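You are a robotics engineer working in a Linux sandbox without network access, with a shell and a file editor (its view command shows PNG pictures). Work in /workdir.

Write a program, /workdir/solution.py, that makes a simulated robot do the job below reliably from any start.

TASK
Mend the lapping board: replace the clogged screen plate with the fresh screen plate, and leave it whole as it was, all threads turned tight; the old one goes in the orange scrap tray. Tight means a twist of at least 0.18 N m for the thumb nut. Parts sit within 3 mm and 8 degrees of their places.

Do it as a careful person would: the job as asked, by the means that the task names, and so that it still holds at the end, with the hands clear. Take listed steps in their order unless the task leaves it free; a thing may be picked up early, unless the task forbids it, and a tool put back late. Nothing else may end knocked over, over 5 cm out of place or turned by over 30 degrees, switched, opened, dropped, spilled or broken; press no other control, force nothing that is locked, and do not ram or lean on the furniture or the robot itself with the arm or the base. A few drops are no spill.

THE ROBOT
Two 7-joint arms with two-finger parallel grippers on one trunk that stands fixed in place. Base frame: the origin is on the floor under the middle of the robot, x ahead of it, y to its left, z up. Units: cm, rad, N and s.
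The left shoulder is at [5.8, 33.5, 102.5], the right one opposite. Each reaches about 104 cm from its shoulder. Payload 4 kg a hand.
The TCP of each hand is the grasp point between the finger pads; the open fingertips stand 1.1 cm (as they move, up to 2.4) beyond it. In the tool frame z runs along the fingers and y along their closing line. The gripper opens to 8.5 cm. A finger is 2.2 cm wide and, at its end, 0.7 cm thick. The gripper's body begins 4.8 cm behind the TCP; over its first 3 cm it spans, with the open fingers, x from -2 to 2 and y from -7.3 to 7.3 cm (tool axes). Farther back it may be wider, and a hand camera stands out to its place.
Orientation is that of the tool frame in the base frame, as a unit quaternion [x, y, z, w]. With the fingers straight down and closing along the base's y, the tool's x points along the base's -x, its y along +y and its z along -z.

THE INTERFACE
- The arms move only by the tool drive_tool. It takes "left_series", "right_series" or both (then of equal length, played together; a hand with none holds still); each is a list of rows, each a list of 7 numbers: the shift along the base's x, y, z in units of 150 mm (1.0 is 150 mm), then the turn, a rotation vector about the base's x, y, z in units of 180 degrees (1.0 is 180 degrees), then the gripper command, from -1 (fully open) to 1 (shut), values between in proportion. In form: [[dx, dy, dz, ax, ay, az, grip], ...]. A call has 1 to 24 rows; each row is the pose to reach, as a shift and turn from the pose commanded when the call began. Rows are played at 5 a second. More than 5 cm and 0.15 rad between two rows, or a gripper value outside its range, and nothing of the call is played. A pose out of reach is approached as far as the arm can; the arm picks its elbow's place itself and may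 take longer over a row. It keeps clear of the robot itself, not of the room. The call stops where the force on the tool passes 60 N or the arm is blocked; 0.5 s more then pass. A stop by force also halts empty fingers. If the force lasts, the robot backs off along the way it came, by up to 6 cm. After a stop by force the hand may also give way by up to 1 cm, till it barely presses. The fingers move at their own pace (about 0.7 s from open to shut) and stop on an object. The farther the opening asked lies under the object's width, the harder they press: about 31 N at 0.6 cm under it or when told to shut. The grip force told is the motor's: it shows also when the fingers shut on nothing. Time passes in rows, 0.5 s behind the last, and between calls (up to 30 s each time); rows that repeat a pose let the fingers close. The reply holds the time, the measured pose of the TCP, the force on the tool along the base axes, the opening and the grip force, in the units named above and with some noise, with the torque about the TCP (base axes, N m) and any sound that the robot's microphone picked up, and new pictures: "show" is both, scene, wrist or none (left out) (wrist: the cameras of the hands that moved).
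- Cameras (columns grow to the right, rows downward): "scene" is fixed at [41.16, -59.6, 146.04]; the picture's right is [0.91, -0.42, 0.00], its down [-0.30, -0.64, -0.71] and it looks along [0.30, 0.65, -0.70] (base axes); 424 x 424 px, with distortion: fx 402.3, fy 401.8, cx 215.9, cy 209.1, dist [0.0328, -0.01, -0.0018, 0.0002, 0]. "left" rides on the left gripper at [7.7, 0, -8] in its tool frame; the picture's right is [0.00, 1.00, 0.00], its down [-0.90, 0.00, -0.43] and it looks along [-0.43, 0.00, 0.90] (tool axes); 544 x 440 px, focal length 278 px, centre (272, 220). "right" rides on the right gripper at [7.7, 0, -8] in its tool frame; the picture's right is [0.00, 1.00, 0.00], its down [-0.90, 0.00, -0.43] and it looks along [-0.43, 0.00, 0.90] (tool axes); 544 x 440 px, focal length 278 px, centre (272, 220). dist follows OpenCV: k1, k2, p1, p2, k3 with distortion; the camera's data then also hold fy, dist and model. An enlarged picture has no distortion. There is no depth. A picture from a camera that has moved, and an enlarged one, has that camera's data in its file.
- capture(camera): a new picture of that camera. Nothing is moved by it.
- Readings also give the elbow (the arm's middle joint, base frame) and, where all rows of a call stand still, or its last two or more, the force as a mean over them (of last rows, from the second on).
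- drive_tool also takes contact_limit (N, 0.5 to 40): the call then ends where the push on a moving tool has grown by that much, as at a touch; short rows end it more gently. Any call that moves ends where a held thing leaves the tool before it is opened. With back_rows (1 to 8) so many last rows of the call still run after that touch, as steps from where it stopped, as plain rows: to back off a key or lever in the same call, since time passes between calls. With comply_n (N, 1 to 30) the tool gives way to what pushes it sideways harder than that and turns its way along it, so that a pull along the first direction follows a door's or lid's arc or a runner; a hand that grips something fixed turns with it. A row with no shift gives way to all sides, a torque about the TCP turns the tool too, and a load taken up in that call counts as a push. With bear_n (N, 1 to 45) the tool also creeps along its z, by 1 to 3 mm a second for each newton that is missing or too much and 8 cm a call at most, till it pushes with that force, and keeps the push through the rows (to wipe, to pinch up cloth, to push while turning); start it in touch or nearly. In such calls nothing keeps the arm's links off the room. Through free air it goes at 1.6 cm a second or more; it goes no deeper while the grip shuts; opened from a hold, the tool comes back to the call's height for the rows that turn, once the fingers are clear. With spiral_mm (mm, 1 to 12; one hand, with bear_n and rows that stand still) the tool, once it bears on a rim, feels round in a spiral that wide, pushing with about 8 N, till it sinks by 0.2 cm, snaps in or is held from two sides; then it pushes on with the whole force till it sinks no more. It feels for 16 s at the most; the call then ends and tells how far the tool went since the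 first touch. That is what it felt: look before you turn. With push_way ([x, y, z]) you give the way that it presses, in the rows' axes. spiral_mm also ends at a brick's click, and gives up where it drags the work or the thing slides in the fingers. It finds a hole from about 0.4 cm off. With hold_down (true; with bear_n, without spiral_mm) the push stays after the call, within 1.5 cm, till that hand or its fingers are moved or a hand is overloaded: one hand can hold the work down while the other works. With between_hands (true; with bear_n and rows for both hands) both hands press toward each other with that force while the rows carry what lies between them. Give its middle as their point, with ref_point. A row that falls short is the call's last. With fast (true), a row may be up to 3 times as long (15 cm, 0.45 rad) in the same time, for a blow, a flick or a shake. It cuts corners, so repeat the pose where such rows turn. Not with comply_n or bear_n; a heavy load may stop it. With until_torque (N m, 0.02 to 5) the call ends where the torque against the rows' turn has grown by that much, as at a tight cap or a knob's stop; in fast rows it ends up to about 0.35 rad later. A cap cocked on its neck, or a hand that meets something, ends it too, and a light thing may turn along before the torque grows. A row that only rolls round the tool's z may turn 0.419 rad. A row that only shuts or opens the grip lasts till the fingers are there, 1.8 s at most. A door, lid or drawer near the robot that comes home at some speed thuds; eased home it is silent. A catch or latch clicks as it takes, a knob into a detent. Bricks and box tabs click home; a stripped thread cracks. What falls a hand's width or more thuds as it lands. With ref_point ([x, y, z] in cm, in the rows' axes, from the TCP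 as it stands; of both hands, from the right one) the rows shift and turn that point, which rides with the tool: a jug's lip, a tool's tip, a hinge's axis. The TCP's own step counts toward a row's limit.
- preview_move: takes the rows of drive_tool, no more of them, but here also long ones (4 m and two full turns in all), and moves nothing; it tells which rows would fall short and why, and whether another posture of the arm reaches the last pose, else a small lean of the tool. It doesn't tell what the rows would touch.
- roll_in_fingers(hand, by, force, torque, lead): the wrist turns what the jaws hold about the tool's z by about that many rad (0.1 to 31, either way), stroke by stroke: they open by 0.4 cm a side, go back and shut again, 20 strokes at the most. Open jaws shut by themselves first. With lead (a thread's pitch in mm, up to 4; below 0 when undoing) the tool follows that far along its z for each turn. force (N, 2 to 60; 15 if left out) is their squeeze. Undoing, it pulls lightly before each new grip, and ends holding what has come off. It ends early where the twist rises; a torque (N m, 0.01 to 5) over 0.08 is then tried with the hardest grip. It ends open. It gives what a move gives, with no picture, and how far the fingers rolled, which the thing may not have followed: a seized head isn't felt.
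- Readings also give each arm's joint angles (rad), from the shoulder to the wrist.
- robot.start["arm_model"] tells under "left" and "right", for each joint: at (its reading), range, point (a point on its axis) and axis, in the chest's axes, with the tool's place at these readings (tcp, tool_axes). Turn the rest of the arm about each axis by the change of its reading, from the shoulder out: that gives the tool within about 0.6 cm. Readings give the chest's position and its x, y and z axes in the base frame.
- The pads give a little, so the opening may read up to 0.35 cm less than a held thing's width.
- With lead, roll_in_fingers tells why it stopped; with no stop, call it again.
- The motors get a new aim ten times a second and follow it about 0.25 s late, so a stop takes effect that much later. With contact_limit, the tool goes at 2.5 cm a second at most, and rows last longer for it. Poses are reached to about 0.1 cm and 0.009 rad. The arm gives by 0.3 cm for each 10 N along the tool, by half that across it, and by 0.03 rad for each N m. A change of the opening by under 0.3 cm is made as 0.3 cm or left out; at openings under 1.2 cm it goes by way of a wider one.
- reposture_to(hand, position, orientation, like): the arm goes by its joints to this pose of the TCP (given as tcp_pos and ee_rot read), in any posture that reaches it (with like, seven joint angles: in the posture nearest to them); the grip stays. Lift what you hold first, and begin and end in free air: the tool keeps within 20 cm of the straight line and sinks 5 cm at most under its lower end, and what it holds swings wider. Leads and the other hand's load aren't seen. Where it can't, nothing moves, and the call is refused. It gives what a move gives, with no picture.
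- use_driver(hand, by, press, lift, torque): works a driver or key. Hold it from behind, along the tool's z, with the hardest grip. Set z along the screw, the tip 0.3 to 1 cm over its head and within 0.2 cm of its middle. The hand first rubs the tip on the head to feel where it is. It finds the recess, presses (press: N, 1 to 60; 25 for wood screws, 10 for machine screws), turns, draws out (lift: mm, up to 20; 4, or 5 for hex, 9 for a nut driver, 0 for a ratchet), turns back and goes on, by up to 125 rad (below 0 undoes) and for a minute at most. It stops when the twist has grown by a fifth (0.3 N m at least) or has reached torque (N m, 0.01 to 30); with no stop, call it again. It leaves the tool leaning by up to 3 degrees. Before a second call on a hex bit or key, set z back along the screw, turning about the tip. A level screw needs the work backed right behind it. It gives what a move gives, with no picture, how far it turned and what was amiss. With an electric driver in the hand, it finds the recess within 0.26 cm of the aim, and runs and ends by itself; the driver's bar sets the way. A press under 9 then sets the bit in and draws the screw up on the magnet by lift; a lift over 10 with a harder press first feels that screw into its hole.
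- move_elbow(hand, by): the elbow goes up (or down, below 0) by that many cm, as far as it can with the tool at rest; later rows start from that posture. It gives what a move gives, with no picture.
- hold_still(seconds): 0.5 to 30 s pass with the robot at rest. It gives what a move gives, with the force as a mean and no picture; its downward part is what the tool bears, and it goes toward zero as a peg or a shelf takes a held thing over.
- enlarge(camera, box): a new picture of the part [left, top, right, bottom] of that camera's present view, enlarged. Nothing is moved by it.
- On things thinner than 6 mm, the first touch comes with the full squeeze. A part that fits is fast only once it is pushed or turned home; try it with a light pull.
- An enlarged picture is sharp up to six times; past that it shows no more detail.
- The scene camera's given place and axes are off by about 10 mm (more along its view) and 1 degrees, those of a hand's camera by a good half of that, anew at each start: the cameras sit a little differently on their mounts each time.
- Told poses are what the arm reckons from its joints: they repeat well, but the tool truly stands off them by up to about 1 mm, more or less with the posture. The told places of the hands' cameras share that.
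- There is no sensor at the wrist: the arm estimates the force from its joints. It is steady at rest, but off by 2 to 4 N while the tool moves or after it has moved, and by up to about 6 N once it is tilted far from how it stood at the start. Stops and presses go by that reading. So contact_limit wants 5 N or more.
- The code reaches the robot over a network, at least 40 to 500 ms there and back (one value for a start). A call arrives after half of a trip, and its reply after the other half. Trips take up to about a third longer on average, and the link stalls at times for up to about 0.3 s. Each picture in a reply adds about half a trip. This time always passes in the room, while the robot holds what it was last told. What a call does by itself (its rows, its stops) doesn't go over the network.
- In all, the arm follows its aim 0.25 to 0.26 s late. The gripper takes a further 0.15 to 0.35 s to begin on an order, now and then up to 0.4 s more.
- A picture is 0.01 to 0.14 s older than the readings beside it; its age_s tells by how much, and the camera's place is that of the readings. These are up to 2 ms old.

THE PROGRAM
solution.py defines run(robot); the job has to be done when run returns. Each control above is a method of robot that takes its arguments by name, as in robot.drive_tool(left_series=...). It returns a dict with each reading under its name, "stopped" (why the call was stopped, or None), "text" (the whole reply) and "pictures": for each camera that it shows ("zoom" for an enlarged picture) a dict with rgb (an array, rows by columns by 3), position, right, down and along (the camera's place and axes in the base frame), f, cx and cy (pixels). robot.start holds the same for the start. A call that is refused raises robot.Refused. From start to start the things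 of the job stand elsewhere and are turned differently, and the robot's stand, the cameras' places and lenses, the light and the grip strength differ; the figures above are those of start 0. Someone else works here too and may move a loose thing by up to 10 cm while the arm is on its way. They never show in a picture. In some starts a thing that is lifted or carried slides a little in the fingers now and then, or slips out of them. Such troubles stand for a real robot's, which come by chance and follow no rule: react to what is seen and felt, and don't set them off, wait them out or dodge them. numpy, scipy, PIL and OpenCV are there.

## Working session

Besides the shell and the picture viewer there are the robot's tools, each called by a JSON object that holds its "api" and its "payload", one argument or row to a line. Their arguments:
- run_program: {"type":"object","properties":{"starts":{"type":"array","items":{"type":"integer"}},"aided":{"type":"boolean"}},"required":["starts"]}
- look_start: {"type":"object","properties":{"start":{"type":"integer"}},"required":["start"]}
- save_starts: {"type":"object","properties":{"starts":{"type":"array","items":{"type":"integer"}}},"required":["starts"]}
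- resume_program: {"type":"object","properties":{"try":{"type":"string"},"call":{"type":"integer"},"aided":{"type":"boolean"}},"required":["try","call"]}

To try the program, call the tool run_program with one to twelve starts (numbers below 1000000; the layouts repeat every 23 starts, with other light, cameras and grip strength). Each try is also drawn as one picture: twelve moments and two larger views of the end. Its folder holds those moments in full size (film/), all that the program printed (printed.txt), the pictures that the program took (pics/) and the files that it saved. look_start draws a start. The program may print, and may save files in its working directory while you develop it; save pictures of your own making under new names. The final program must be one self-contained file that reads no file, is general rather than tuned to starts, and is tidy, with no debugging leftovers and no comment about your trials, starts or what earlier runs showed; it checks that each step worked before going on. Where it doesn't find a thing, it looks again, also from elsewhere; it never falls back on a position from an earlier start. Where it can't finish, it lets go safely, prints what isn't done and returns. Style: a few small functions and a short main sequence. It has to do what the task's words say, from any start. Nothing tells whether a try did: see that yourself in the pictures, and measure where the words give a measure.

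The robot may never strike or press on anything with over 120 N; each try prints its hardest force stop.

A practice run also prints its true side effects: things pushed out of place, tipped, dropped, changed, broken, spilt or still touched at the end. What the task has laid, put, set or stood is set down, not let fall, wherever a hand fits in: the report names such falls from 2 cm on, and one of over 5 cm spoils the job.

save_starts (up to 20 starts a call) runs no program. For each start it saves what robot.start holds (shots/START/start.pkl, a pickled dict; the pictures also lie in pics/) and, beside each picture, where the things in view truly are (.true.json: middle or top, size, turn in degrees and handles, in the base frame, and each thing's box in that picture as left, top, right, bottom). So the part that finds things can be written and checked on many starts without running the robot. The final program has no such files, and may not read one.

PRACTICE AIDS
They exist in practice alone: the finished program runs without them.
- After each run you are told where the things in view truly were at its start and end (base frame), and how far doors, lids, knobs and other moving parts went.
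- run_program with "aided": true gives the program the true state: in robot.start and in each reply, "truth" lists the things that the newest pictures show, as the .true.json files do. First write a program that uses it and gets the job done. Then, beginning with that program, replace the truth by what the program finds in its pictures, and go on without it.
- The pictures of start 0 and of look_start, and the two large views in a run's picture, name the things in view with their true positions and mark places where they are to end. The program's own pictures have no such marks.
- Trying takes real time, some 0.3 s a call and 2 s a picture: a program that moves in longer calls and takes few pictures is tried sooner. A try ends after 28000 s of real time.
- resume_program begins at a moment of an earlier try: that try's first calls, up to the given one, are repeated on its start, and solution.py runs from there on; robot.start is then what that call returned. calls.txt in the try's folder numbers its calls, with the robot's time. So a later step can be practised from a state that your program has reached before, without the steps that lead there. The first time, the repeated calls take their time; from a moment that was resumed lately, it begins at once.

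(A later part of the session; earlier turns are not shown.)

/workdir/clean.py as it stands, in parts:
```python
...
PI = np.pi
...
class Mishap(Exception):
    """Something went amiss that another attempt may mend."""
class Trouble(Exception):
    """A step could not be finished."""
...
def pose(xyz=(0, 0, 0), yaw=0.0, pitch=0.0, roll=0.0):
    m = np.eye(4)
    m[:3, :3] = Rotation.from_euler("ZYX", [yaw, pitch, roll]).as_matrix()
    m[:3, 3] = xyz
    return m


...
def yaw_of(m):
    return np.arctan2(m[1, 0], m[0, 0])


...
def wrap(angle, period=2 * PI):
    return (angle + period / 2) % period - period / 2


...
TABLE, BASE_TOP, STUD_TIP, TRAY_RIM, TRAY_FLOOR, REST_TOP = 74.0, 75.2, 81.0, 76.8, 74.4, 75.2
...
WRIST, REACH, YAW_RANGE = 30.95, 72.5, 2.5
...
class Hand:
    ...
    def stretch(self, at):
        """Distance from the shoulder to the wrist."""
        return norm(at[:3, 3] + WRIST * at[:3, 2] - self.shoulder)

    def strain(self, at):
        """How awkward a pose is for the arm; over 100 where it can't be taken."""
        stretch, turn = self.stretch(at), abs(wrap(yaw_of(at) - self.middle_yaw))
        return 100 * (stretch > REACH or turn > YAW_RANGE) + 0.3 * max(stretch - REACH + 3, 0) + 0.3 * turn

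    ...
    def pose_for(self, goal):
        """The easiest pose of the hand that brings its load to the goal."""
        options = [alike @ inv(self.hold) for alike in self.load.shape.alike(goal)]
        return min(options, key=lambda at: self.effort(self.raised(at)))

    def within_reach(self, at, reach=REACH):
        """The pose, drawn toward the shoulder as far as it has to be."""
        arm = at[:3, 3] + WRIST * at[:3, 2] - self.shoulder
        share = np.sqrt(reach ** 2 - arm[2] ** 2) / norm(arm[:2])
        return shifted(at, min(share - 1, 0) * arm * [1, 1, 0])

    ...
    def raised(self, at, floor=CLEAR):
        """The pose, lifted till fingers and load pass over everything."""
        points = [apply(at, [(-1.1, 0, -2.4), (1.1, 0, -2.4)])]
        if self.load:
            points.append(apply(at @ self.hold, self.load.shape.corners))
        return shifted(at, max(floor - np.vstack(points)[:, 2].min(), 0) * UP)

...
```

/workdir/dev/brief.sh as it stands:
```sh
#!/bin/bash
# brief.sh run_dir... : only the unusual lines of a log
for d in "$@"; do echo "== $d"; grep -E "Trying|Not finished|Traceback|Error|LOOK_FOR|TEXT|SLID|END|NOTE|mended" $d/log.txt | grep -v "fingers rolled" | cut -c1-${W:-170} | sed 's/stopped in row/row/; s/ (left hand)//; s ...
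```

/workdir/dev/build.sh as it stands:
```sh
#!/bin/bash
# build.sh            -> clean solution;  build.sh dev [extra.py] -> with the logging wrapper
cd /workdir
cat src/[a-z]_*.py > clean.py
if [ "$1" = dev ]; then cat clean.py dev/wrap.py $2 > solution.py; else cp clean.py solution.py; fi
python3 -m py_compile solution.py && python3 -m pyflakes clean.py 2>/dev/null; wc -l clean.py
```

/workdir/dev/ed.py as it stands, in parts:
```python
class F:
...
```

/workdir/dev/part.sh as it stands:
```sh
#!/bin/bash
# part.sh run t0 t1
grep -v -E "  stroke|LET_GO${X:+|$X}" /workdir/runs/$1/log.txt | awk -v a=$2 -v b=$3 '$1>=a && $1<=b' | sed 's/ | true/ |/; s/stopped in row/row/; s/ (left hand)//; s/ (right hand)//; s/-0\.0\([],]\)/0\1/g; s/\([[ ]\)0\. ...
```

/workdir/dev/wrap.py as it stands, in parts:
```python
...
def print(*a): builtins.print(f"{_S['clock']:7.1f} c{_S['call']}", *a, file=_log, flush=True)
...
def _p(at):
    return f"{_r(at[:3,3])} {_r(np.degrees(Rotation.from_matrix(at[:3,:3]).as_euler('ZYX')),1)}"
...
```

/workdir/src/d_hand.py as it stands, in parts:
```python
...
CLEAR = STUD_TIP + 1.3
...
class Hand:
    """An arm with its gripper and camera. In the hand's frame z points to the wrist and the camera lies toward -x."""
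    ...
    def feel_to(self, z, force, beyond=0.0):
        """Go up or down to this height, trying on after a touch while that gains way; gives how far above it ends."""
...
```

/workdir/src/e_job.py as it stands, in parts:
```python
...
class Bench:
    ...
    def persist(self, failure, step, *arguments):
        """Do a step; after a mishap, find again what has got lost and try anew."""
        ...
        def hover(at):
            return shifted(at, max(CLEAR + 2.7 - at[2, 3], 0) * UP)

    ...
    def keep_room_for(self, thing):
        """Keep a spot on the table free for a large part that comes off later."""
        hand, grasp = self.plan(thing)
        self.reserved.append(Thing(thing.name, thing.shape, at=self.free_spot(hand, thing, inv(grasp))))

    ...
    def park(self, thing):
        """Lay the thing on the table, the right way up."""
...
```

```bash
cd /workdir && W=170 dev/part.sh 030_start177 955 1165 | grep -v " search"| head -120
```

```text
  960.5 c394   fit281 FRESH_PLATE 0.81 [74.27,33.93,76.0] [172.6,0,0] d=[0.35,-0.86,0] [0,0,-0.4] | [74.3,33.8,75.6] yaw -8.0 tilt 0
  971.3 c399 TAKE ['fresh screen plate','[1.05,0,-0.91] [0,-11.5,0]']
  971.3 c400   fit282 FRESH_PLATE 0.78 [74.32,33.94,75.97] [172.7,-0.2,0] d=[-0.06,-0.02,-0.04] [0,0,0] | [74.3,33.9,75.6] yaw -7.0 tilt 0
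  971.3 c400   -> left [75.11,33.82,77.1] [172.7,11.3,0] w 5.59 gf 31.9 stretch 63.5
  978.7 c402    stop left [65.51,11.96,88.31] F [-1.6,0.7,-0.7] w 0.0 row 7: the held thing left the tool
  978.7 c402 Trying again: the fresh screen plate has left the fingers.
  979.9 c403   -> [65.52,11.95,88.35] [168.1,11.4,0.1]
  979.9 c403 LOOK_FOR ['fresh screen plate']
  985.5 c407   fit283 FRESH_PLATE 0.71 [68.4,21.07,74.48] [0.1,0,0] d=[-0.11,-0.11,-0.82] [0,0,-2.4] | [68.3,21.1,75.6] yaw 0.0 tilt 26
  987.5 c409   deep309 FRESH_PLATE 0.84 [68.3,21.32,75.88] [0.2,0.1,-26.3] 5.9s 
  987.5 c409 MOUNT ['fresh screen plate']
  987.5 c409   plan fresh screen plate left [0.82,0,1.1] [180.0,11.5,0] 0.0s
  995.7 c411   fit310 FRESH_PLATE 0.84 [68.35,21.3,75.9] [0.1,0.1,-26.3] d=[0.05,-0.02,0] [0,0,-0.1] | [68.3,21.1,75.6] yaw 0.0 tilt 26
 1003.6 c414    stop left [69.12,21.93,77.36] F [-1.1,-1.4,1.1] w 7.05 row 20: contact
 1006.6 c416 TAKE ['fresh screen plate','[1.26,0,-1.45] [-180.0,11.5,0]']
 1006.6 c417   fit311 FRESH_PLATE 0.83 [68.52,21.27,75.84] [0,-0.1,-25.9] d=[0.17,-0.02,-0.06] [0,-0.2,-0.2] | [68.5,21.2,75.6] yaw 0.0 tilt 26
 1006.6 c417   -> left [69.3,22.04,77.39] [-174.9,10.2,26.4] w 5.59 gf 31.9 stretch 57.4
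 1017.1 c419    stop left [69.19,21.91,77.41] F [-2.3,-0.1,0.1] w 5.59 row 21: contact
 1018.4 c420   -> [69.19,21.87,77.42] [-174.9,10.1,26.8]
 1018.4 c420 Trying again: the fresh screen plate would not come up.
 1018.4 c420 MOUNT ['fresh screen plate']
 1018.4 c420   plan fresh screen plate left [2.08,0,1.1] [180.0,-11.5,0] 0.0s
 1021.8 c423   fit312 FRESH_PLATE 0.80 [68.39,21.63,75.69] [0,0.2,-26.4] d=[0.16,0.51,0] [0,0,0] | [68.4,21.5,75.5] yaw 0.0 tilt 23
 1032.3 c428    stop left [70.52,22.09,77.36] F [-1.8,-0.5,1.7] w 7.05 row 20: contact
 1033.3 c429 Trying again: the fingers met something above the fresh screen plate.
 1033.3 c429 MOUNT ['fresh screen plate']
 1033.3 c429   plan fresh screen plate left [0.61,0,0.92] [180.0,34.4,0] 0.0s
 1037.8 c432   fit313 FRESH_PLATE 0.76 [68.42,21.72,75.65] [0,0.1,-26.4] d=[0.02,0.1,0] [0,0,-0.1] | [68.4,21.6,75.4] yaw 0.0 tilt 22
 1048.6 c437    stop left [69.07,22.13,77.49] F [-0.2,1.2,0.2] w 6.99 row 21: contact
 1049.9 c438    stop left [69.12,22.27,77.31] F [0.1,1.4,2.1] w 7.07 row 3: contact
 1049.9 c438 Trying again: the fingers met something above the fresh screen plate.
 1049.9 c438 LOOK_FOR ['fresh screen plate']
 1057.1 c443   fit314 FRESH_PLATE 0.69 [68.73,21.75,73.66] [0,0,0] d=[0.25,-0.02,-1.64] [0,0,0] | [68.4,21.6,75.4] yaw 0.0 tilt 22
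 1059.3 c445   deep340 FRESH_PLATE 0.83 [68.42,21.78,75.74] [-0.1,0,-22.4] 7.7s 
 1059.3 c445 MOUNT ['fresh screen plate']
 1059.3 c445   plan fresh screen plate left [0.61,0,0.92] [180.0,34.4,0] 0.0s
 1069.9 c447   fit341 FRESH_PLATE 0.85 [68.42,21.73,75.76] [0,0,-22.4] d=[0,-0.05,0] [0,0,0] | [68.4,21.6,75.4] yaw 0.0 tilt 22
 1080.6 c452    stop left [69.05,22.11,77.33] F [0.5,0.5,-0.9] w 6.99 row 21: contact
 1081.8 c453    stop left [69.03,22.14,77.26] F [-1.5,0.9,1.2] w 7.05 row 2: contact
 1081.8 c453 Trying again: the fingers met something above the fresh screen plate.
 1081.8 c453 MOUNT ['fresh screen plate']
 1081.8 c453   plan fresh screen plate left [0.61,0,0.92] [180.0,34.4,0] 0.0s
 1085.0 c456   fit342 FRESH_PLATE 0.87 [68.45,21.73,75.76] [-0.1,0,-22.4] d=[0.02,0,0] [0,0,-0.1] | [68.4,21.6,75.4] yaw 0.0 tilt 22
 1095.7 c461    stop left [68.99,22.06,77.31] F [-0.7,1.2,1.0] w 6.99 row 21: contact
 1097.1 c462    stop left [69.05,22.2,77.24] F [0.1,1.9,1.5] w 7.05 row 2: contact
 1097.1 c462 Trying again: the fingers met something above the fresh screen plate.
 1097.1 c462 MOUNT ['fresh screen plate']
 1097.1 c462   plan fresh screen plate left [2.08,0,1.1] [180.0,-11.5,0] 0.0s
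 1101.4 c465   fit343 FRESH_PLATE 0.84 [68.41,21.71,75.77] [-0.1,0,-22.4] d=[-0.04,-0.02,0] [0,0,0] | [68.4,21.6,75.4] yaw 0.0 tilt 22
 1111.6 c470 Trying again: the fingers met something above the fresh screen plate.
 1111.6 c470 LOOK_FOR ['fresh screen plate']
 1119.0 c475   fit344 FRESH_PLATE 0.73 [66.83,21.75,73.69] [0.1,0,0] d=[-1.63,-0.02,-1.61] [0,0,0.1] | [68.4,21.6,75.4] yaw 0.0 tilt 22
 1121.0 c477   deep370 FRESH_PLATE 0.78 [65.61,21.8,75.74] [0,0.1,-22.4] 7.6s 
 1134.5 c481   fit371 FRESH_PLATE 0.67 [68.42,21.52,74.83] [-0.1,0,0] d=[0.12,-0.06,-0.47] [0,0,-0.1] | [68.4,21.6,75.4] yaw 0.0 tilt 22
 1136.7 c483   deep397 FRESH_PLATE 0.84 [68.44,21.76,75.76] [0,0,-22.6] 6.8s 
 1136.7 c483 MOUNT ['fresh screen plate']
 1136.7 c483   plan fresh screen plate left [1.04,0,1.02] [180.0,20.1,0] 0.0s
 1145.7 c485   fit398 FRESH_PLATE 0.78 [68.45,21.77,75.76] [-0.2,-0.1,-22.6] d=[0.01,0.01,0] [0,0,-0.2] | [68.4,21.6,75.4] yaw 0.0 tilt 22
 1156.4 c490    stop left [69.48,22.13,77.28] F [-0.1,0.4,0] w 6.99 row 21: contact
 1157.6 c491 Trying again: the fingers met something above the fresh screen plate.
 1157.6 c491 Not finished: a fresh screen plate is not on the board. Not on the board: fresh screen plate,screen clamp,screen clamp,guide fence,nylon collar,thumb nut,nyl
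 1163.4 c494 joints left [-0.7,0.15,-1.13,0.45,-1.82,-0.2,-2.4] [0.92,1.33,0.97,2.09,1.08,1.77,2.81]
 1163.4 c494 joints right [-0.69,0.16,-1.1,0.38,-1.4,0.21,-2.7] [0.78,1.42,1.09,1.84,0.8,1.6,2.45]
 1163.4 c494 END cpu 128
```

```bash
cd /workdir && cat dev/sf.py | head -30; python3 dev/sf.py 030_start177 283 310 312 398
```

```text
# sf.py run n n n ... : show fits (yellow: guess, cyan: result)
import sys; exec(open('/workdir/dev/lib.py').read())
ims=[]; run=None
for a in sys.argv[1:]:
    if '_' in a: run=a; continue
    v,s,d=loadfit(run,int(a.lstrip('s')),'search' if a[0]=='s' else 'fit')
    im=None
    if 'guess' in d: im=draw(v,s.edges,d['guess'],col=(255,255,0))
    im=draw(v,s.edges,d['at'],im=im) if d['at'] is not None else v.rgb.copy()
    cv2.putText(im,f"{run} {a} {d['score']:.2f}",(4,14),0,0.45,(255,0,255),1); ims.append(im)
sheet(ims,min(len(ims),3))
```

View /workdir/m.png

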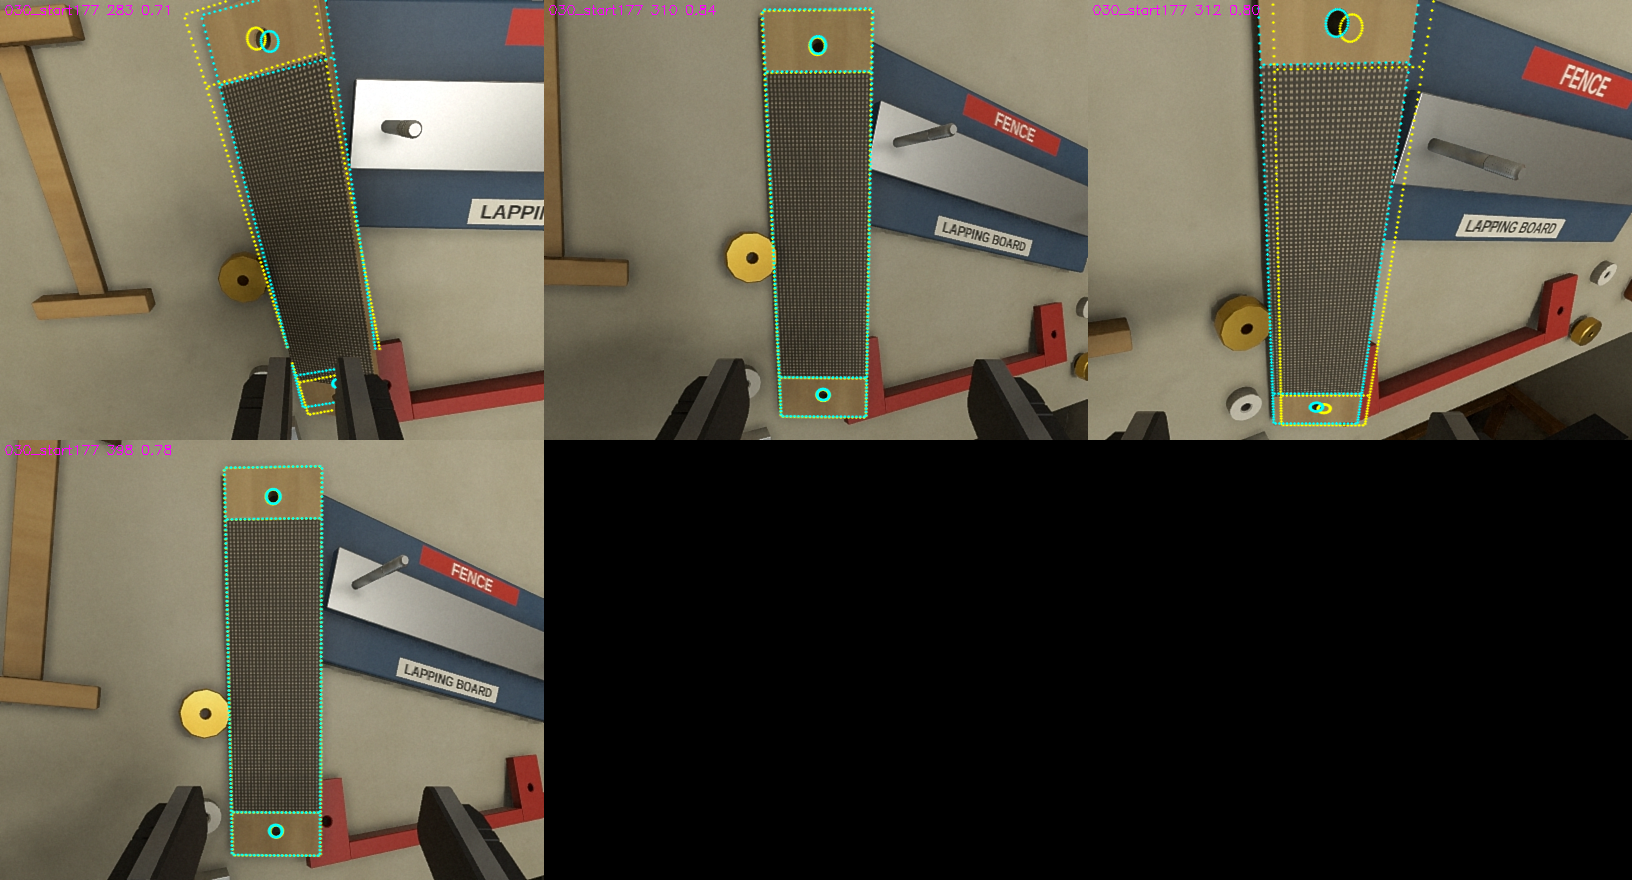

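```bash
cd /workdir && sed -n '414,424p' runs/030_start177/calls.txt | cut -c1-400; ls runs/030_start177 | grep -v pkl | head; python3 - <<'E'
import pickle,glob
print(sorted(glob.glob('/workdir/runs/030_start177/state*'))[-3:])
print(sorted(glob.glob('/workdir/runs/030_start150/state*'))[-8:])
E
cat dev/resume.py
```

```text
414 1003.6 s drive_tool
415 1004.6 s drive_tool
416 1006.6 s drive_tool
417 1006.7 s enlarge
418 1012.1 s drive_tool
419 1017.1 s drive_tool
420 1018.4 s drive_tool
421 1019.8 s drive_tool
422 1021.8 s drive_tool
423 1022.0 s enlarge
424 1023.7 s drive_tool
calls.txt
film
film.png
log.txt
pics
printed.txt
solution.py
['/workdir/runs/030_start177/state0347.pkl', '/workdir/runs/030_start177/state0368.pkl', '/workdir/runs/030_start177/state0390.pkl']
['/workdir/runs/030_start150/state0212.pkl', '/workdir/runs/030_start150/state0316.pkl', '/workdir/runs/030_start150/state0338.pkl', '/workdir/runs/030_start150/state0362.pkl', '/workdir/runs/030_start150/state0390.pkl', '/workdir/runs/030_start150/state0417.pkl', '/workdir/runs/030_start150/state0444.pkl', '/workdir/runs/030_start150/state0470.pkl']
# resume.py RUN CALL faults.py : dev build that restores the state saved at CALL (resume at the last drive_tool before it)
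import sys, base64, zlib, subprocess
run, call, faults = sys.argv[1], int(sys.argv[2]), sys.argv[3]
blob = base64.b64encode(zlib.compress(open(f'/workdir/runs/{run}/state{call:04d}.pkl', 'rb').read())).decode()
x = open(faults).read() + open('/workdir/dev/faults.py').read() + f'''
import base64, zlib
_S['call'] = {call}
Bench.prepare = lambda self: restore(self, pickle.loads(zlib.decompress(base64.b64decode("{blob}"))))
Bench.keep_room_for = lambda self, thing: None
_dn = Bench.draw_near
Bench.draw_near = lambda self: _dn(self) if any(n.seated for n in self.nuts) else None
_unc = uncover
def uncover(bench, part):
    if part is not bench.old or bench.old.seated: _unc(bench, part)
'''
open('/workdir/dev/x.py', 'w').write(x)
subprocess.run(['/workdir/dev/build.sh', 'dev', 'dev/x.py'])
```

```bash
cd /workdir && PYTHONPATH=dev python3 - <<'E'
from ed import F
with F('src/e_job.py') as r:
    r("""                cost += min((hand.strain(hover(alike @ grasp)) for alike in goals), default=0)
""","""                cost += min(min((hand.strain(hover(alike @ grasp)) for alike in goals), default=0), 60)
""")
    r("""        \"\"\"A pose on the bare table, near the thing and with room for the fingers.\"\"\"
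""","""        \"\"\"A pose on the bare table, near the thing, turned as on the board and with room for the fingers.\"\"\"
""")
    r("""            twisted = abs(wrap(yaw_of(at) - hand.middle_yaw))
""","""            twisted = abs(wrap(yaw_of(at) - hand.middle_yaw))
            askew = abs(wrap(yaw_of(turn) - yaw_of(self.board.at @ thing.seat), 2 * PI / thing.shape.turns))
""")
    r("""8 * (3 - spare).clip(0) + 3 * twisted
""","""8 * (3 - spare).clip(0) + 3 * (twisted + askew)
""")
    r("""        like = hand.pose_for(self.board.at @ part.seat)
""","""        like = hand.pose_for(self.board.at @ part.seat)
        if hand.strain(hand.within_reach(hand.raised(like), REACH - 1e-6)) > 100 or hand.stretch(hand.raised(like)) > REACH + 1:
            return self.park(part)
""")
E
grep -n "strain" src/*.py
```

```text
src/d_hand.py:66:    def strain(self, at):
src/d_hand.py:72:        return self.strain(at) + 0.2 * abs(self.coordinates(at)[3] - self.yaw)
src/e_job.py:309:            cost = hand.strain(hover(at)) + slant + (lean < 0) + 2 * abs(shift) + 0.5 * (hand is not self.hand)
src/e_job.py:315:                cost += min(min((hand.strain(hover(alike @ grasp)) for alike in goals), default=0), 60)
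src/e_job.py:472:        if hand.strain(hand.within_reach(hand.raised(like), REACH - 1e-6)) > 100 or hand.stretch(hand.raised(like)) > REACH + 1:
```

```bash
cd /workdir && PYTHONPATH=dev python3 - <<'E'
from ed import F
with F('src/e_job.py') as r:
    r("""                cost += min(min((hand.strain(hover(alike @ grasp)) for alike in goals), default=0), 60)
""","""                cost += min((hand.strain(hover(alike @ grasp)) for alike in goals), default=0)
""")
    r("""        if hand.strain(hand.within_reach(hand.raised(like), REACH - 1e-6)) > 100 or hand.stretch(hand.raised(like)) > REACH + 1:
            return self.park(part)
""","")
    r("""            raise Trouble(f"the {thing.name} is out of reach")
""","""            raise Mishap(f"no grasp suits the {thing.name} as it lies")
""")
    r("""        \"\"\"Put the part over its stud or studs; a nut is set on the tip.\"\"\"
        if part.shape is not part.kind or self.hand.load and self.retries % 3 == 2:
""","""        \"\"\"Put the part over its stud or studs, a nut on the tip; every third attempt goes by way of the table.\"\"\"
        if part.shape is not part.kind or self.retries % 3 == 2:
""")
    r("""    bench.keep_room_for(bench.fence)
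""","""    bench.persist("the guide fence is out of reach", bench.keep_room_for, bench.fence)
""")
    r("""        if hand.feel_to(hand.raised(hand.at)[2, 3], 10) < -0.3:
""","""        if hand.feel_to(hand.raised(hand.at)[2, 3], 10) < STUD_TIP - CLEAR + 0.3:
""")
with F('src/d_hand.py') as r:
    r("""        \"\"\"Bring the open fingers down around the thing.\"\"\"
""","""        \"\"\"Bring the open fingers down around the thing; beside one that lies aslant, the lower one stops early.\"\"\"
""")
    r("""        if self.feel_to(target[2, 3], 7) > 0.25:
""","""        if self.feel_to(target[2, 3], 7) > 0.25 + abs(target[2, 1]):
""")
E
awk 'length>120' src/*.py
cat > dev/x7.py <<'E'
DROPS, SHIFTS, SKIPS, BLIND = {}, {}, [], []
TUMBLES = {}
_restore = restore
def restore(bench, state):
    _restore(bench, state)
    bench.fresh.lost = True; bench.fresh.at = pose((66, 13, 87), 2.9); bench.hand = bench.hands[0]
_f2 = Hand.feel_to
def feel_to2(self, z, force, beyond=0.0):
    r = _f2(self, z, force, beyond); print('  feel_to', round(z, 2), round(r, 2), _p(self.at), self.joints); return r
Hand.feel_to = feel_to2
E
python3 dev/resume.py 030_start177 390 dev/x7.py
```

```text
1352 clean.py
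```

{"api": "resume_program", "payload": {
  "try": "030_start177",
  "call": 403,
  "aided": true
}}

```text
start 177: the program ran to its end; ended at 1702 s after 312 calls; force stops 0; side effects: none; picture: runs/031_start177/film.png
truly, at the start (base frame, cm): lapping board middle [72.7, 6.8, 77.5], turned -98.0 degrees; fresh screen plate middle [74.3, 33.8, 75.6], turned -8.0 degrees; guide fence middle [72.7, 6.8, 78.0], turned -98.0 degrees; screen clamp middle [74.0, 16.7, 77.6], turned -98.0 degrees; nylon collar middle [74.0, 16.7, 79.4], turned -98.0 degrees; screen clamp middle [71.4, -3.1, 77.6], turned -98.0 degrees; nylon collar middle [71.4, -3.1, 79.4], turned -98.0 degrees; thumb nut middle [74.0, 16.7, 80.5], turned -98.0 degrees; thumb nut middle [71.4, -3.1, 80.5], turned -98.0 degrees; clogged screen plate middle [72.7, 6.8, 76.6], turned -98.0 degrees; orange scrap tray top [69.5, -20.0, 74.4], turned -90.0 degrees; wax band pattern middle [64.9, -38.7, 76.3], turned -90.0 degrees; scrap tray middle [69.5, -20.0, 75.4], turned -90.0 degrees; wax signet pattern middle [69.5, -38.7, 76.4], turned -90.0 degrees; wax band pattern middle [64.9, -42.9, 76.3], turned -90.0 degrees; wax signet pattern middle [69.5, -42.9, 76.4], turned -90.0 degrees
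truly, at the end (base frame, cm): lapping board middle [71.7, 6.7, 77.5], turned -102.0 degrees; fresh screen plate middle [71.8, 6.7, 76.6], turned -102.0 degrees; guide fence middle [71.8, 6.7, 78.0], turned -102.0 degrees; screen clamp middle [73.9, 16.5, 77.6], turned -103.0 degrees; nylon collar middle [73.9, 16.5, 79.4], turned -102.0 degrees; screen clamp middle [69.5, -3.1, 77.6], turned -103.0 degrees; nylon collar middle [69.5, -3.1, 79.4], turned -134.0 degrees; thumb nut middle [73.8, 16.5, 80.5], turned 53.0 degrees; thumb nut middle [69.5, -3.1, 80.5], turned -7.0 degrees; clogged screen plate middle [69.4, -20.1, 74.8], turned -180.0 degrees; orange scrap tray top [69.6, -20.0, 74.4], turned -90.0 degrees; wax band pattern middle [64.9, -42.9, 76.3], turned -90.0 degrees; wax band pattern middle [64.9, -38.7, 76.3], turned -90.0 degrees; wax band pattern middle [64.9, -47.1, 76.3], turned -90.0 degrees; wax band pattern middle [64.9, -51.3, 76.3], turned -90.0 degrees; wax signet pattern middle [69.5, -42.9, 76.4], turned -90.0 degrees
```

```bash
cd /workdir && dev/brief.sh runs/031_start177; W=200 dev/part.sh 031_start177 979 1110 | grep -v " search" | head -60
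```

```text
== runs/031_start177
  979.9 c390 LOOK_FOR ['fresh screen plate']
 1040.8 c420 SLID fresh screen plate hand-frame [-0.34, 0.07, -0.1] [0.0, 3.8, -1.2]
 1135.2 c480 Trying again: no grasp suits the guide fence as it lies.
 1135.2 c480 Trying again: no grasp suits the guide fence as it lies.
 1696.0 c700 The board is mended.
 1701.6 c702 END cpu 29
  979.9 c390 LOOK_FOR ['fresh screen plate']
  985.8 c394   fit1 FRESH_PLATE 0.66 [66.8,21.05,74.4] [0.2,0,0] d=[-1.59,-0.06,-0.9] [0,0,-2.3] | [68.3,21.1,75.6] yaw 0.0 tilt 26
  988.0 c396   deep27 FRESH_PLATE 0.84 [68.28,21.31,75.97] [0.1,-0.5,-26.7] 8.1s 
  988.0 c396 SCRAP ['clogged screen plate']
 1003.9 c400   fit28 TRAY 0.77 [69.48,-20.0,76.8] [-0.3,0,0] d=[0.02,0.03,0] [0,0,0.1] | [69.6,-20.0,75.4] yaw -90.0 tilt 0
 1003.9 c401   fit29 OLD_PLATE 0.63 [69.34,-20.06,75.2] [179.7,0,0] d=[-0.01,0,0] [0,0,-0.1] | [69.4,-20.1,74.8] yaw -180.0 tilt 0
 1003.9 c401 MOUNT ['fresh screen plate']
 1003.9 c401   plan fresh screen plate left [0.61,0,0.92] [180.0,34.4,0] 0.0s
 1013.0 c405   fit30 FRESH_PLATE 0.78 [68.28,21.29,75.98] [0.5,-0.4,-26.7] d=[0,-0.01,0] [0,0,0.4] | [68.3,21.1,75.6] yaw 0.0 tilt 26
 1023.5 c410   feel_to 76.8 0.37 [69.05,22.01,77.17] [-162.2,31.1,30.8] [0.002,0.894,0.002,1.845,-2.176,0.442,1.939]
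 1025.6 c411 TAKE ['fresh screen plate','[1.46,0,-0.88] [180.0,34.4,0]']
 1025.6 c412   fit31 FRESH_PLATE 0.82 [68.56,20.97,75.94] [-1.4,-0.2,-26.2] d=[0.27,-0.01,-0.18] [0,1.5,-1.7] | [68.5,20.9,75.7] yaw -2.0 tilt 29
 1025.6 c412   -> left [68.96,21.75,77.49] [-162.2,31.2,31.1] w 5.64 gf 31.1 stretch 45.2
 1030.8 c413   feel_to 85.82 -0.71 [68.93,21.67,85.11] [-162.3,31.0,31.0] [-0.152,0.74,-0.234,1.833,-1.824,0.236,1.63]
 1034.2 c416   fit32 BOARD 0.84 [71.8,6.66,75.2] [-102.6,0,0] d=[0.1,0.27,0] [0,0,0] | [71.7,6.7,77.5] yaw -102.0 tilt 0
 1039.0 c418   fit33 STUD 0.69 [69.51,-3.09,81.0] [-12.6,0,0] d=[-0.11,-0.01,0] [0,0,0] 
 1040.8 c420   fit34 FRESH_PLATE 0.68 [71.59,6.36,83.47] [-103.8,3.5,0] d=[0.34,-0.07,0.11] [0,3.8,-1.2] | [71.7,6.4,82.9] yaw -104.0 tilt 3
 1040.8 c420 SLID fresh screen plate hand-frame [-0.34,0.07,-0.1] [0,3.8,-1.2]
 1044.9 c422    stop left [71.72,6.33,82.26] F [-2.2,-2.0,-3.2] w 5.59 row 9: contact
 1046.3 c423    stop left [71.66,6.35,81.42] F [-1.8,-1.4,-2.9] w 5.59 row 4: contact
 1047.7 c424    stop left [71.67,6.37,80.99] F [-2.8,-2.8,-2.7] w 5.59 row 4: contact
 1049.9 c425    stop left [71.67,6.38,78.72] F [-2.2,-2.3,-1.3] w 5.59 row 8: contact
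 1049.9 c425   feel_to 78.47 0.25 [71.67,6.38,78.72] [78.4,38.2,-0.1] [0.164,1.293,0.195,0.639,-0.867,1.395,1.913]
 1051.2 c426   -> [71.69,6.37,78.77] [78.4,38.2,-0.1]
 1054.2 c429   fit35 BOARD 0.87 [71.67,6.65,75.2] [-102.5,0,0] d=[0.03,-0.01,0] [0,0,0.1] | [71.7,6.7,77.5] yaw -102.0 tilt 0
 1054.2 c430   fit36 FRESH_PLATE 0.91 [71.72,6.69,77.0] [-102.4,0,0] d=[-0.04,0.04,0] [0,0,0.1] | [71.8,6.7,76.6] yaw -102.0 tilt 0
 1054.2 c430 MOUNT ['screen clamp']
 1054.2 c430   plan screen clamp left [0,0,1.27] [180.0,0,0] 0.0s
 1059.3 c432   fit37 CLAMP 0.89 [53.54,26.01,75.2] [0,0,0] d=[-0.01,0.02,0] [0,0,0] | [53.5,26.0,74.6] yaw -90.0 tilt 0
 1070.2 c437   feel_to 76.47 0.01 [53.54,26.03,76.48] [179.9,0.2,-0.1] [0.634,0.899,0.799,1.758,-0.834,0.857,0.56]
 1072.0 c438 TAKE ['screen clamp','[-0.01,0,-1.28] [-180.0,0,0]']
 1072.0 c439   fit38 CLAMP 0.77 [53.41,26.01,75.0] [-0.2,0.9,0.1] d=[-0.14,0,-0.2] [0,1.2,0] | [53.5,26.0,74.6] yaw -90.0 tilt 0
 1072.0 c439   -> left [53.53,26.01,76.48] [179.9,0.2,-0.1] w 2.81 gf 31.6 stretch 48.4
 1077.2 c440   feel_to 84.79 0.01 [53.54,26.03,84.8] [179.9,0.3,-0.1] [0.693,0.768,0.906,1.702,-0.695,1.021,0.459]
 1079.1 c442   fit39 BOARD 0.90 [71.73,6.72,75.2] [-102.5,0,0] d=[-0.08,0.04,0] [0,0,0] | [71.7,6.7,77.5] yaw -102.0 tilt 0
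 1079.1 c443   fit40 STUD 0.84 [73.88,16.47,81.0] [-12.5,0,0] d=[-0.01,-0.02,0] [0,0,0] 
 1079.1 c444   fit41 FRESH_PLATE 0.67 [71.79,6.73,77.0] [-102.5,0,0] d=[-0.02,0.06,0] [0,0,0] | [71.8,6.7,76.6] yaw -102.0 tilt 0
 1081.8 c446   fit42 CLAMP 0.73 [73.76,16.54,83.25] [-12.7,1.8,-0.1] d=[-0.17,0,-0.22] [0,1.7,-0.1] | [73.9,16.5,82.9] yaw -103.0 tilt 0
 1088.4 c449    stop left [73.9,16.45,79.52] F [-2.7,0.9,1.3] w 2.81 row 15: contact
 1088.4 c449   feel_to 79.48 0.04 [73.9,16.45,79.52] [167.4,-0.1,0.1] [0.424,1.255,0.78,0.611,-0.742,1.44,0.216]
 1090.5 c451   -> [73.9,16.69,79.51] [167.3,-0.1,0.2]
 1093.5 c454   fit43 BOARD 0.89 [71.7,6.73,75.2] [-102.6,0,0] d=[-0.02,-0.02,0] [0,0,-0.1] | [71.7,6.7,77.5] yaw -102.0 tilt 0
 1093.5 c455   fit44 CLAMP 0.87 [73.9,16.56,78.2] [-13.0,0,0] d=[0.01,0.08,0] [0,0,-0.4] | [73.9,16.5,77.6] yaw -103.0 tilt 0
 1093.5 c455 MOUNT ['screen clamp']
 1093.5 c455   plan screen clamp right [-0.46,0,1.44] [180.0,11.5,0] 0.0s
 1101.9 c459   fit45 CLAMP 0.90 [66.5,-9.98,75.2] [75.1,0,0] d=[0.02,0,0] [0,0,0.1] | [66.5,-10.0,74.6] yaw -15.0 tilt 0
```

```bash
cd /workdir && dev/build.sh dev && rm -rf src_031 && cp -r src src_031
```

```text
1352 clean.py
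```

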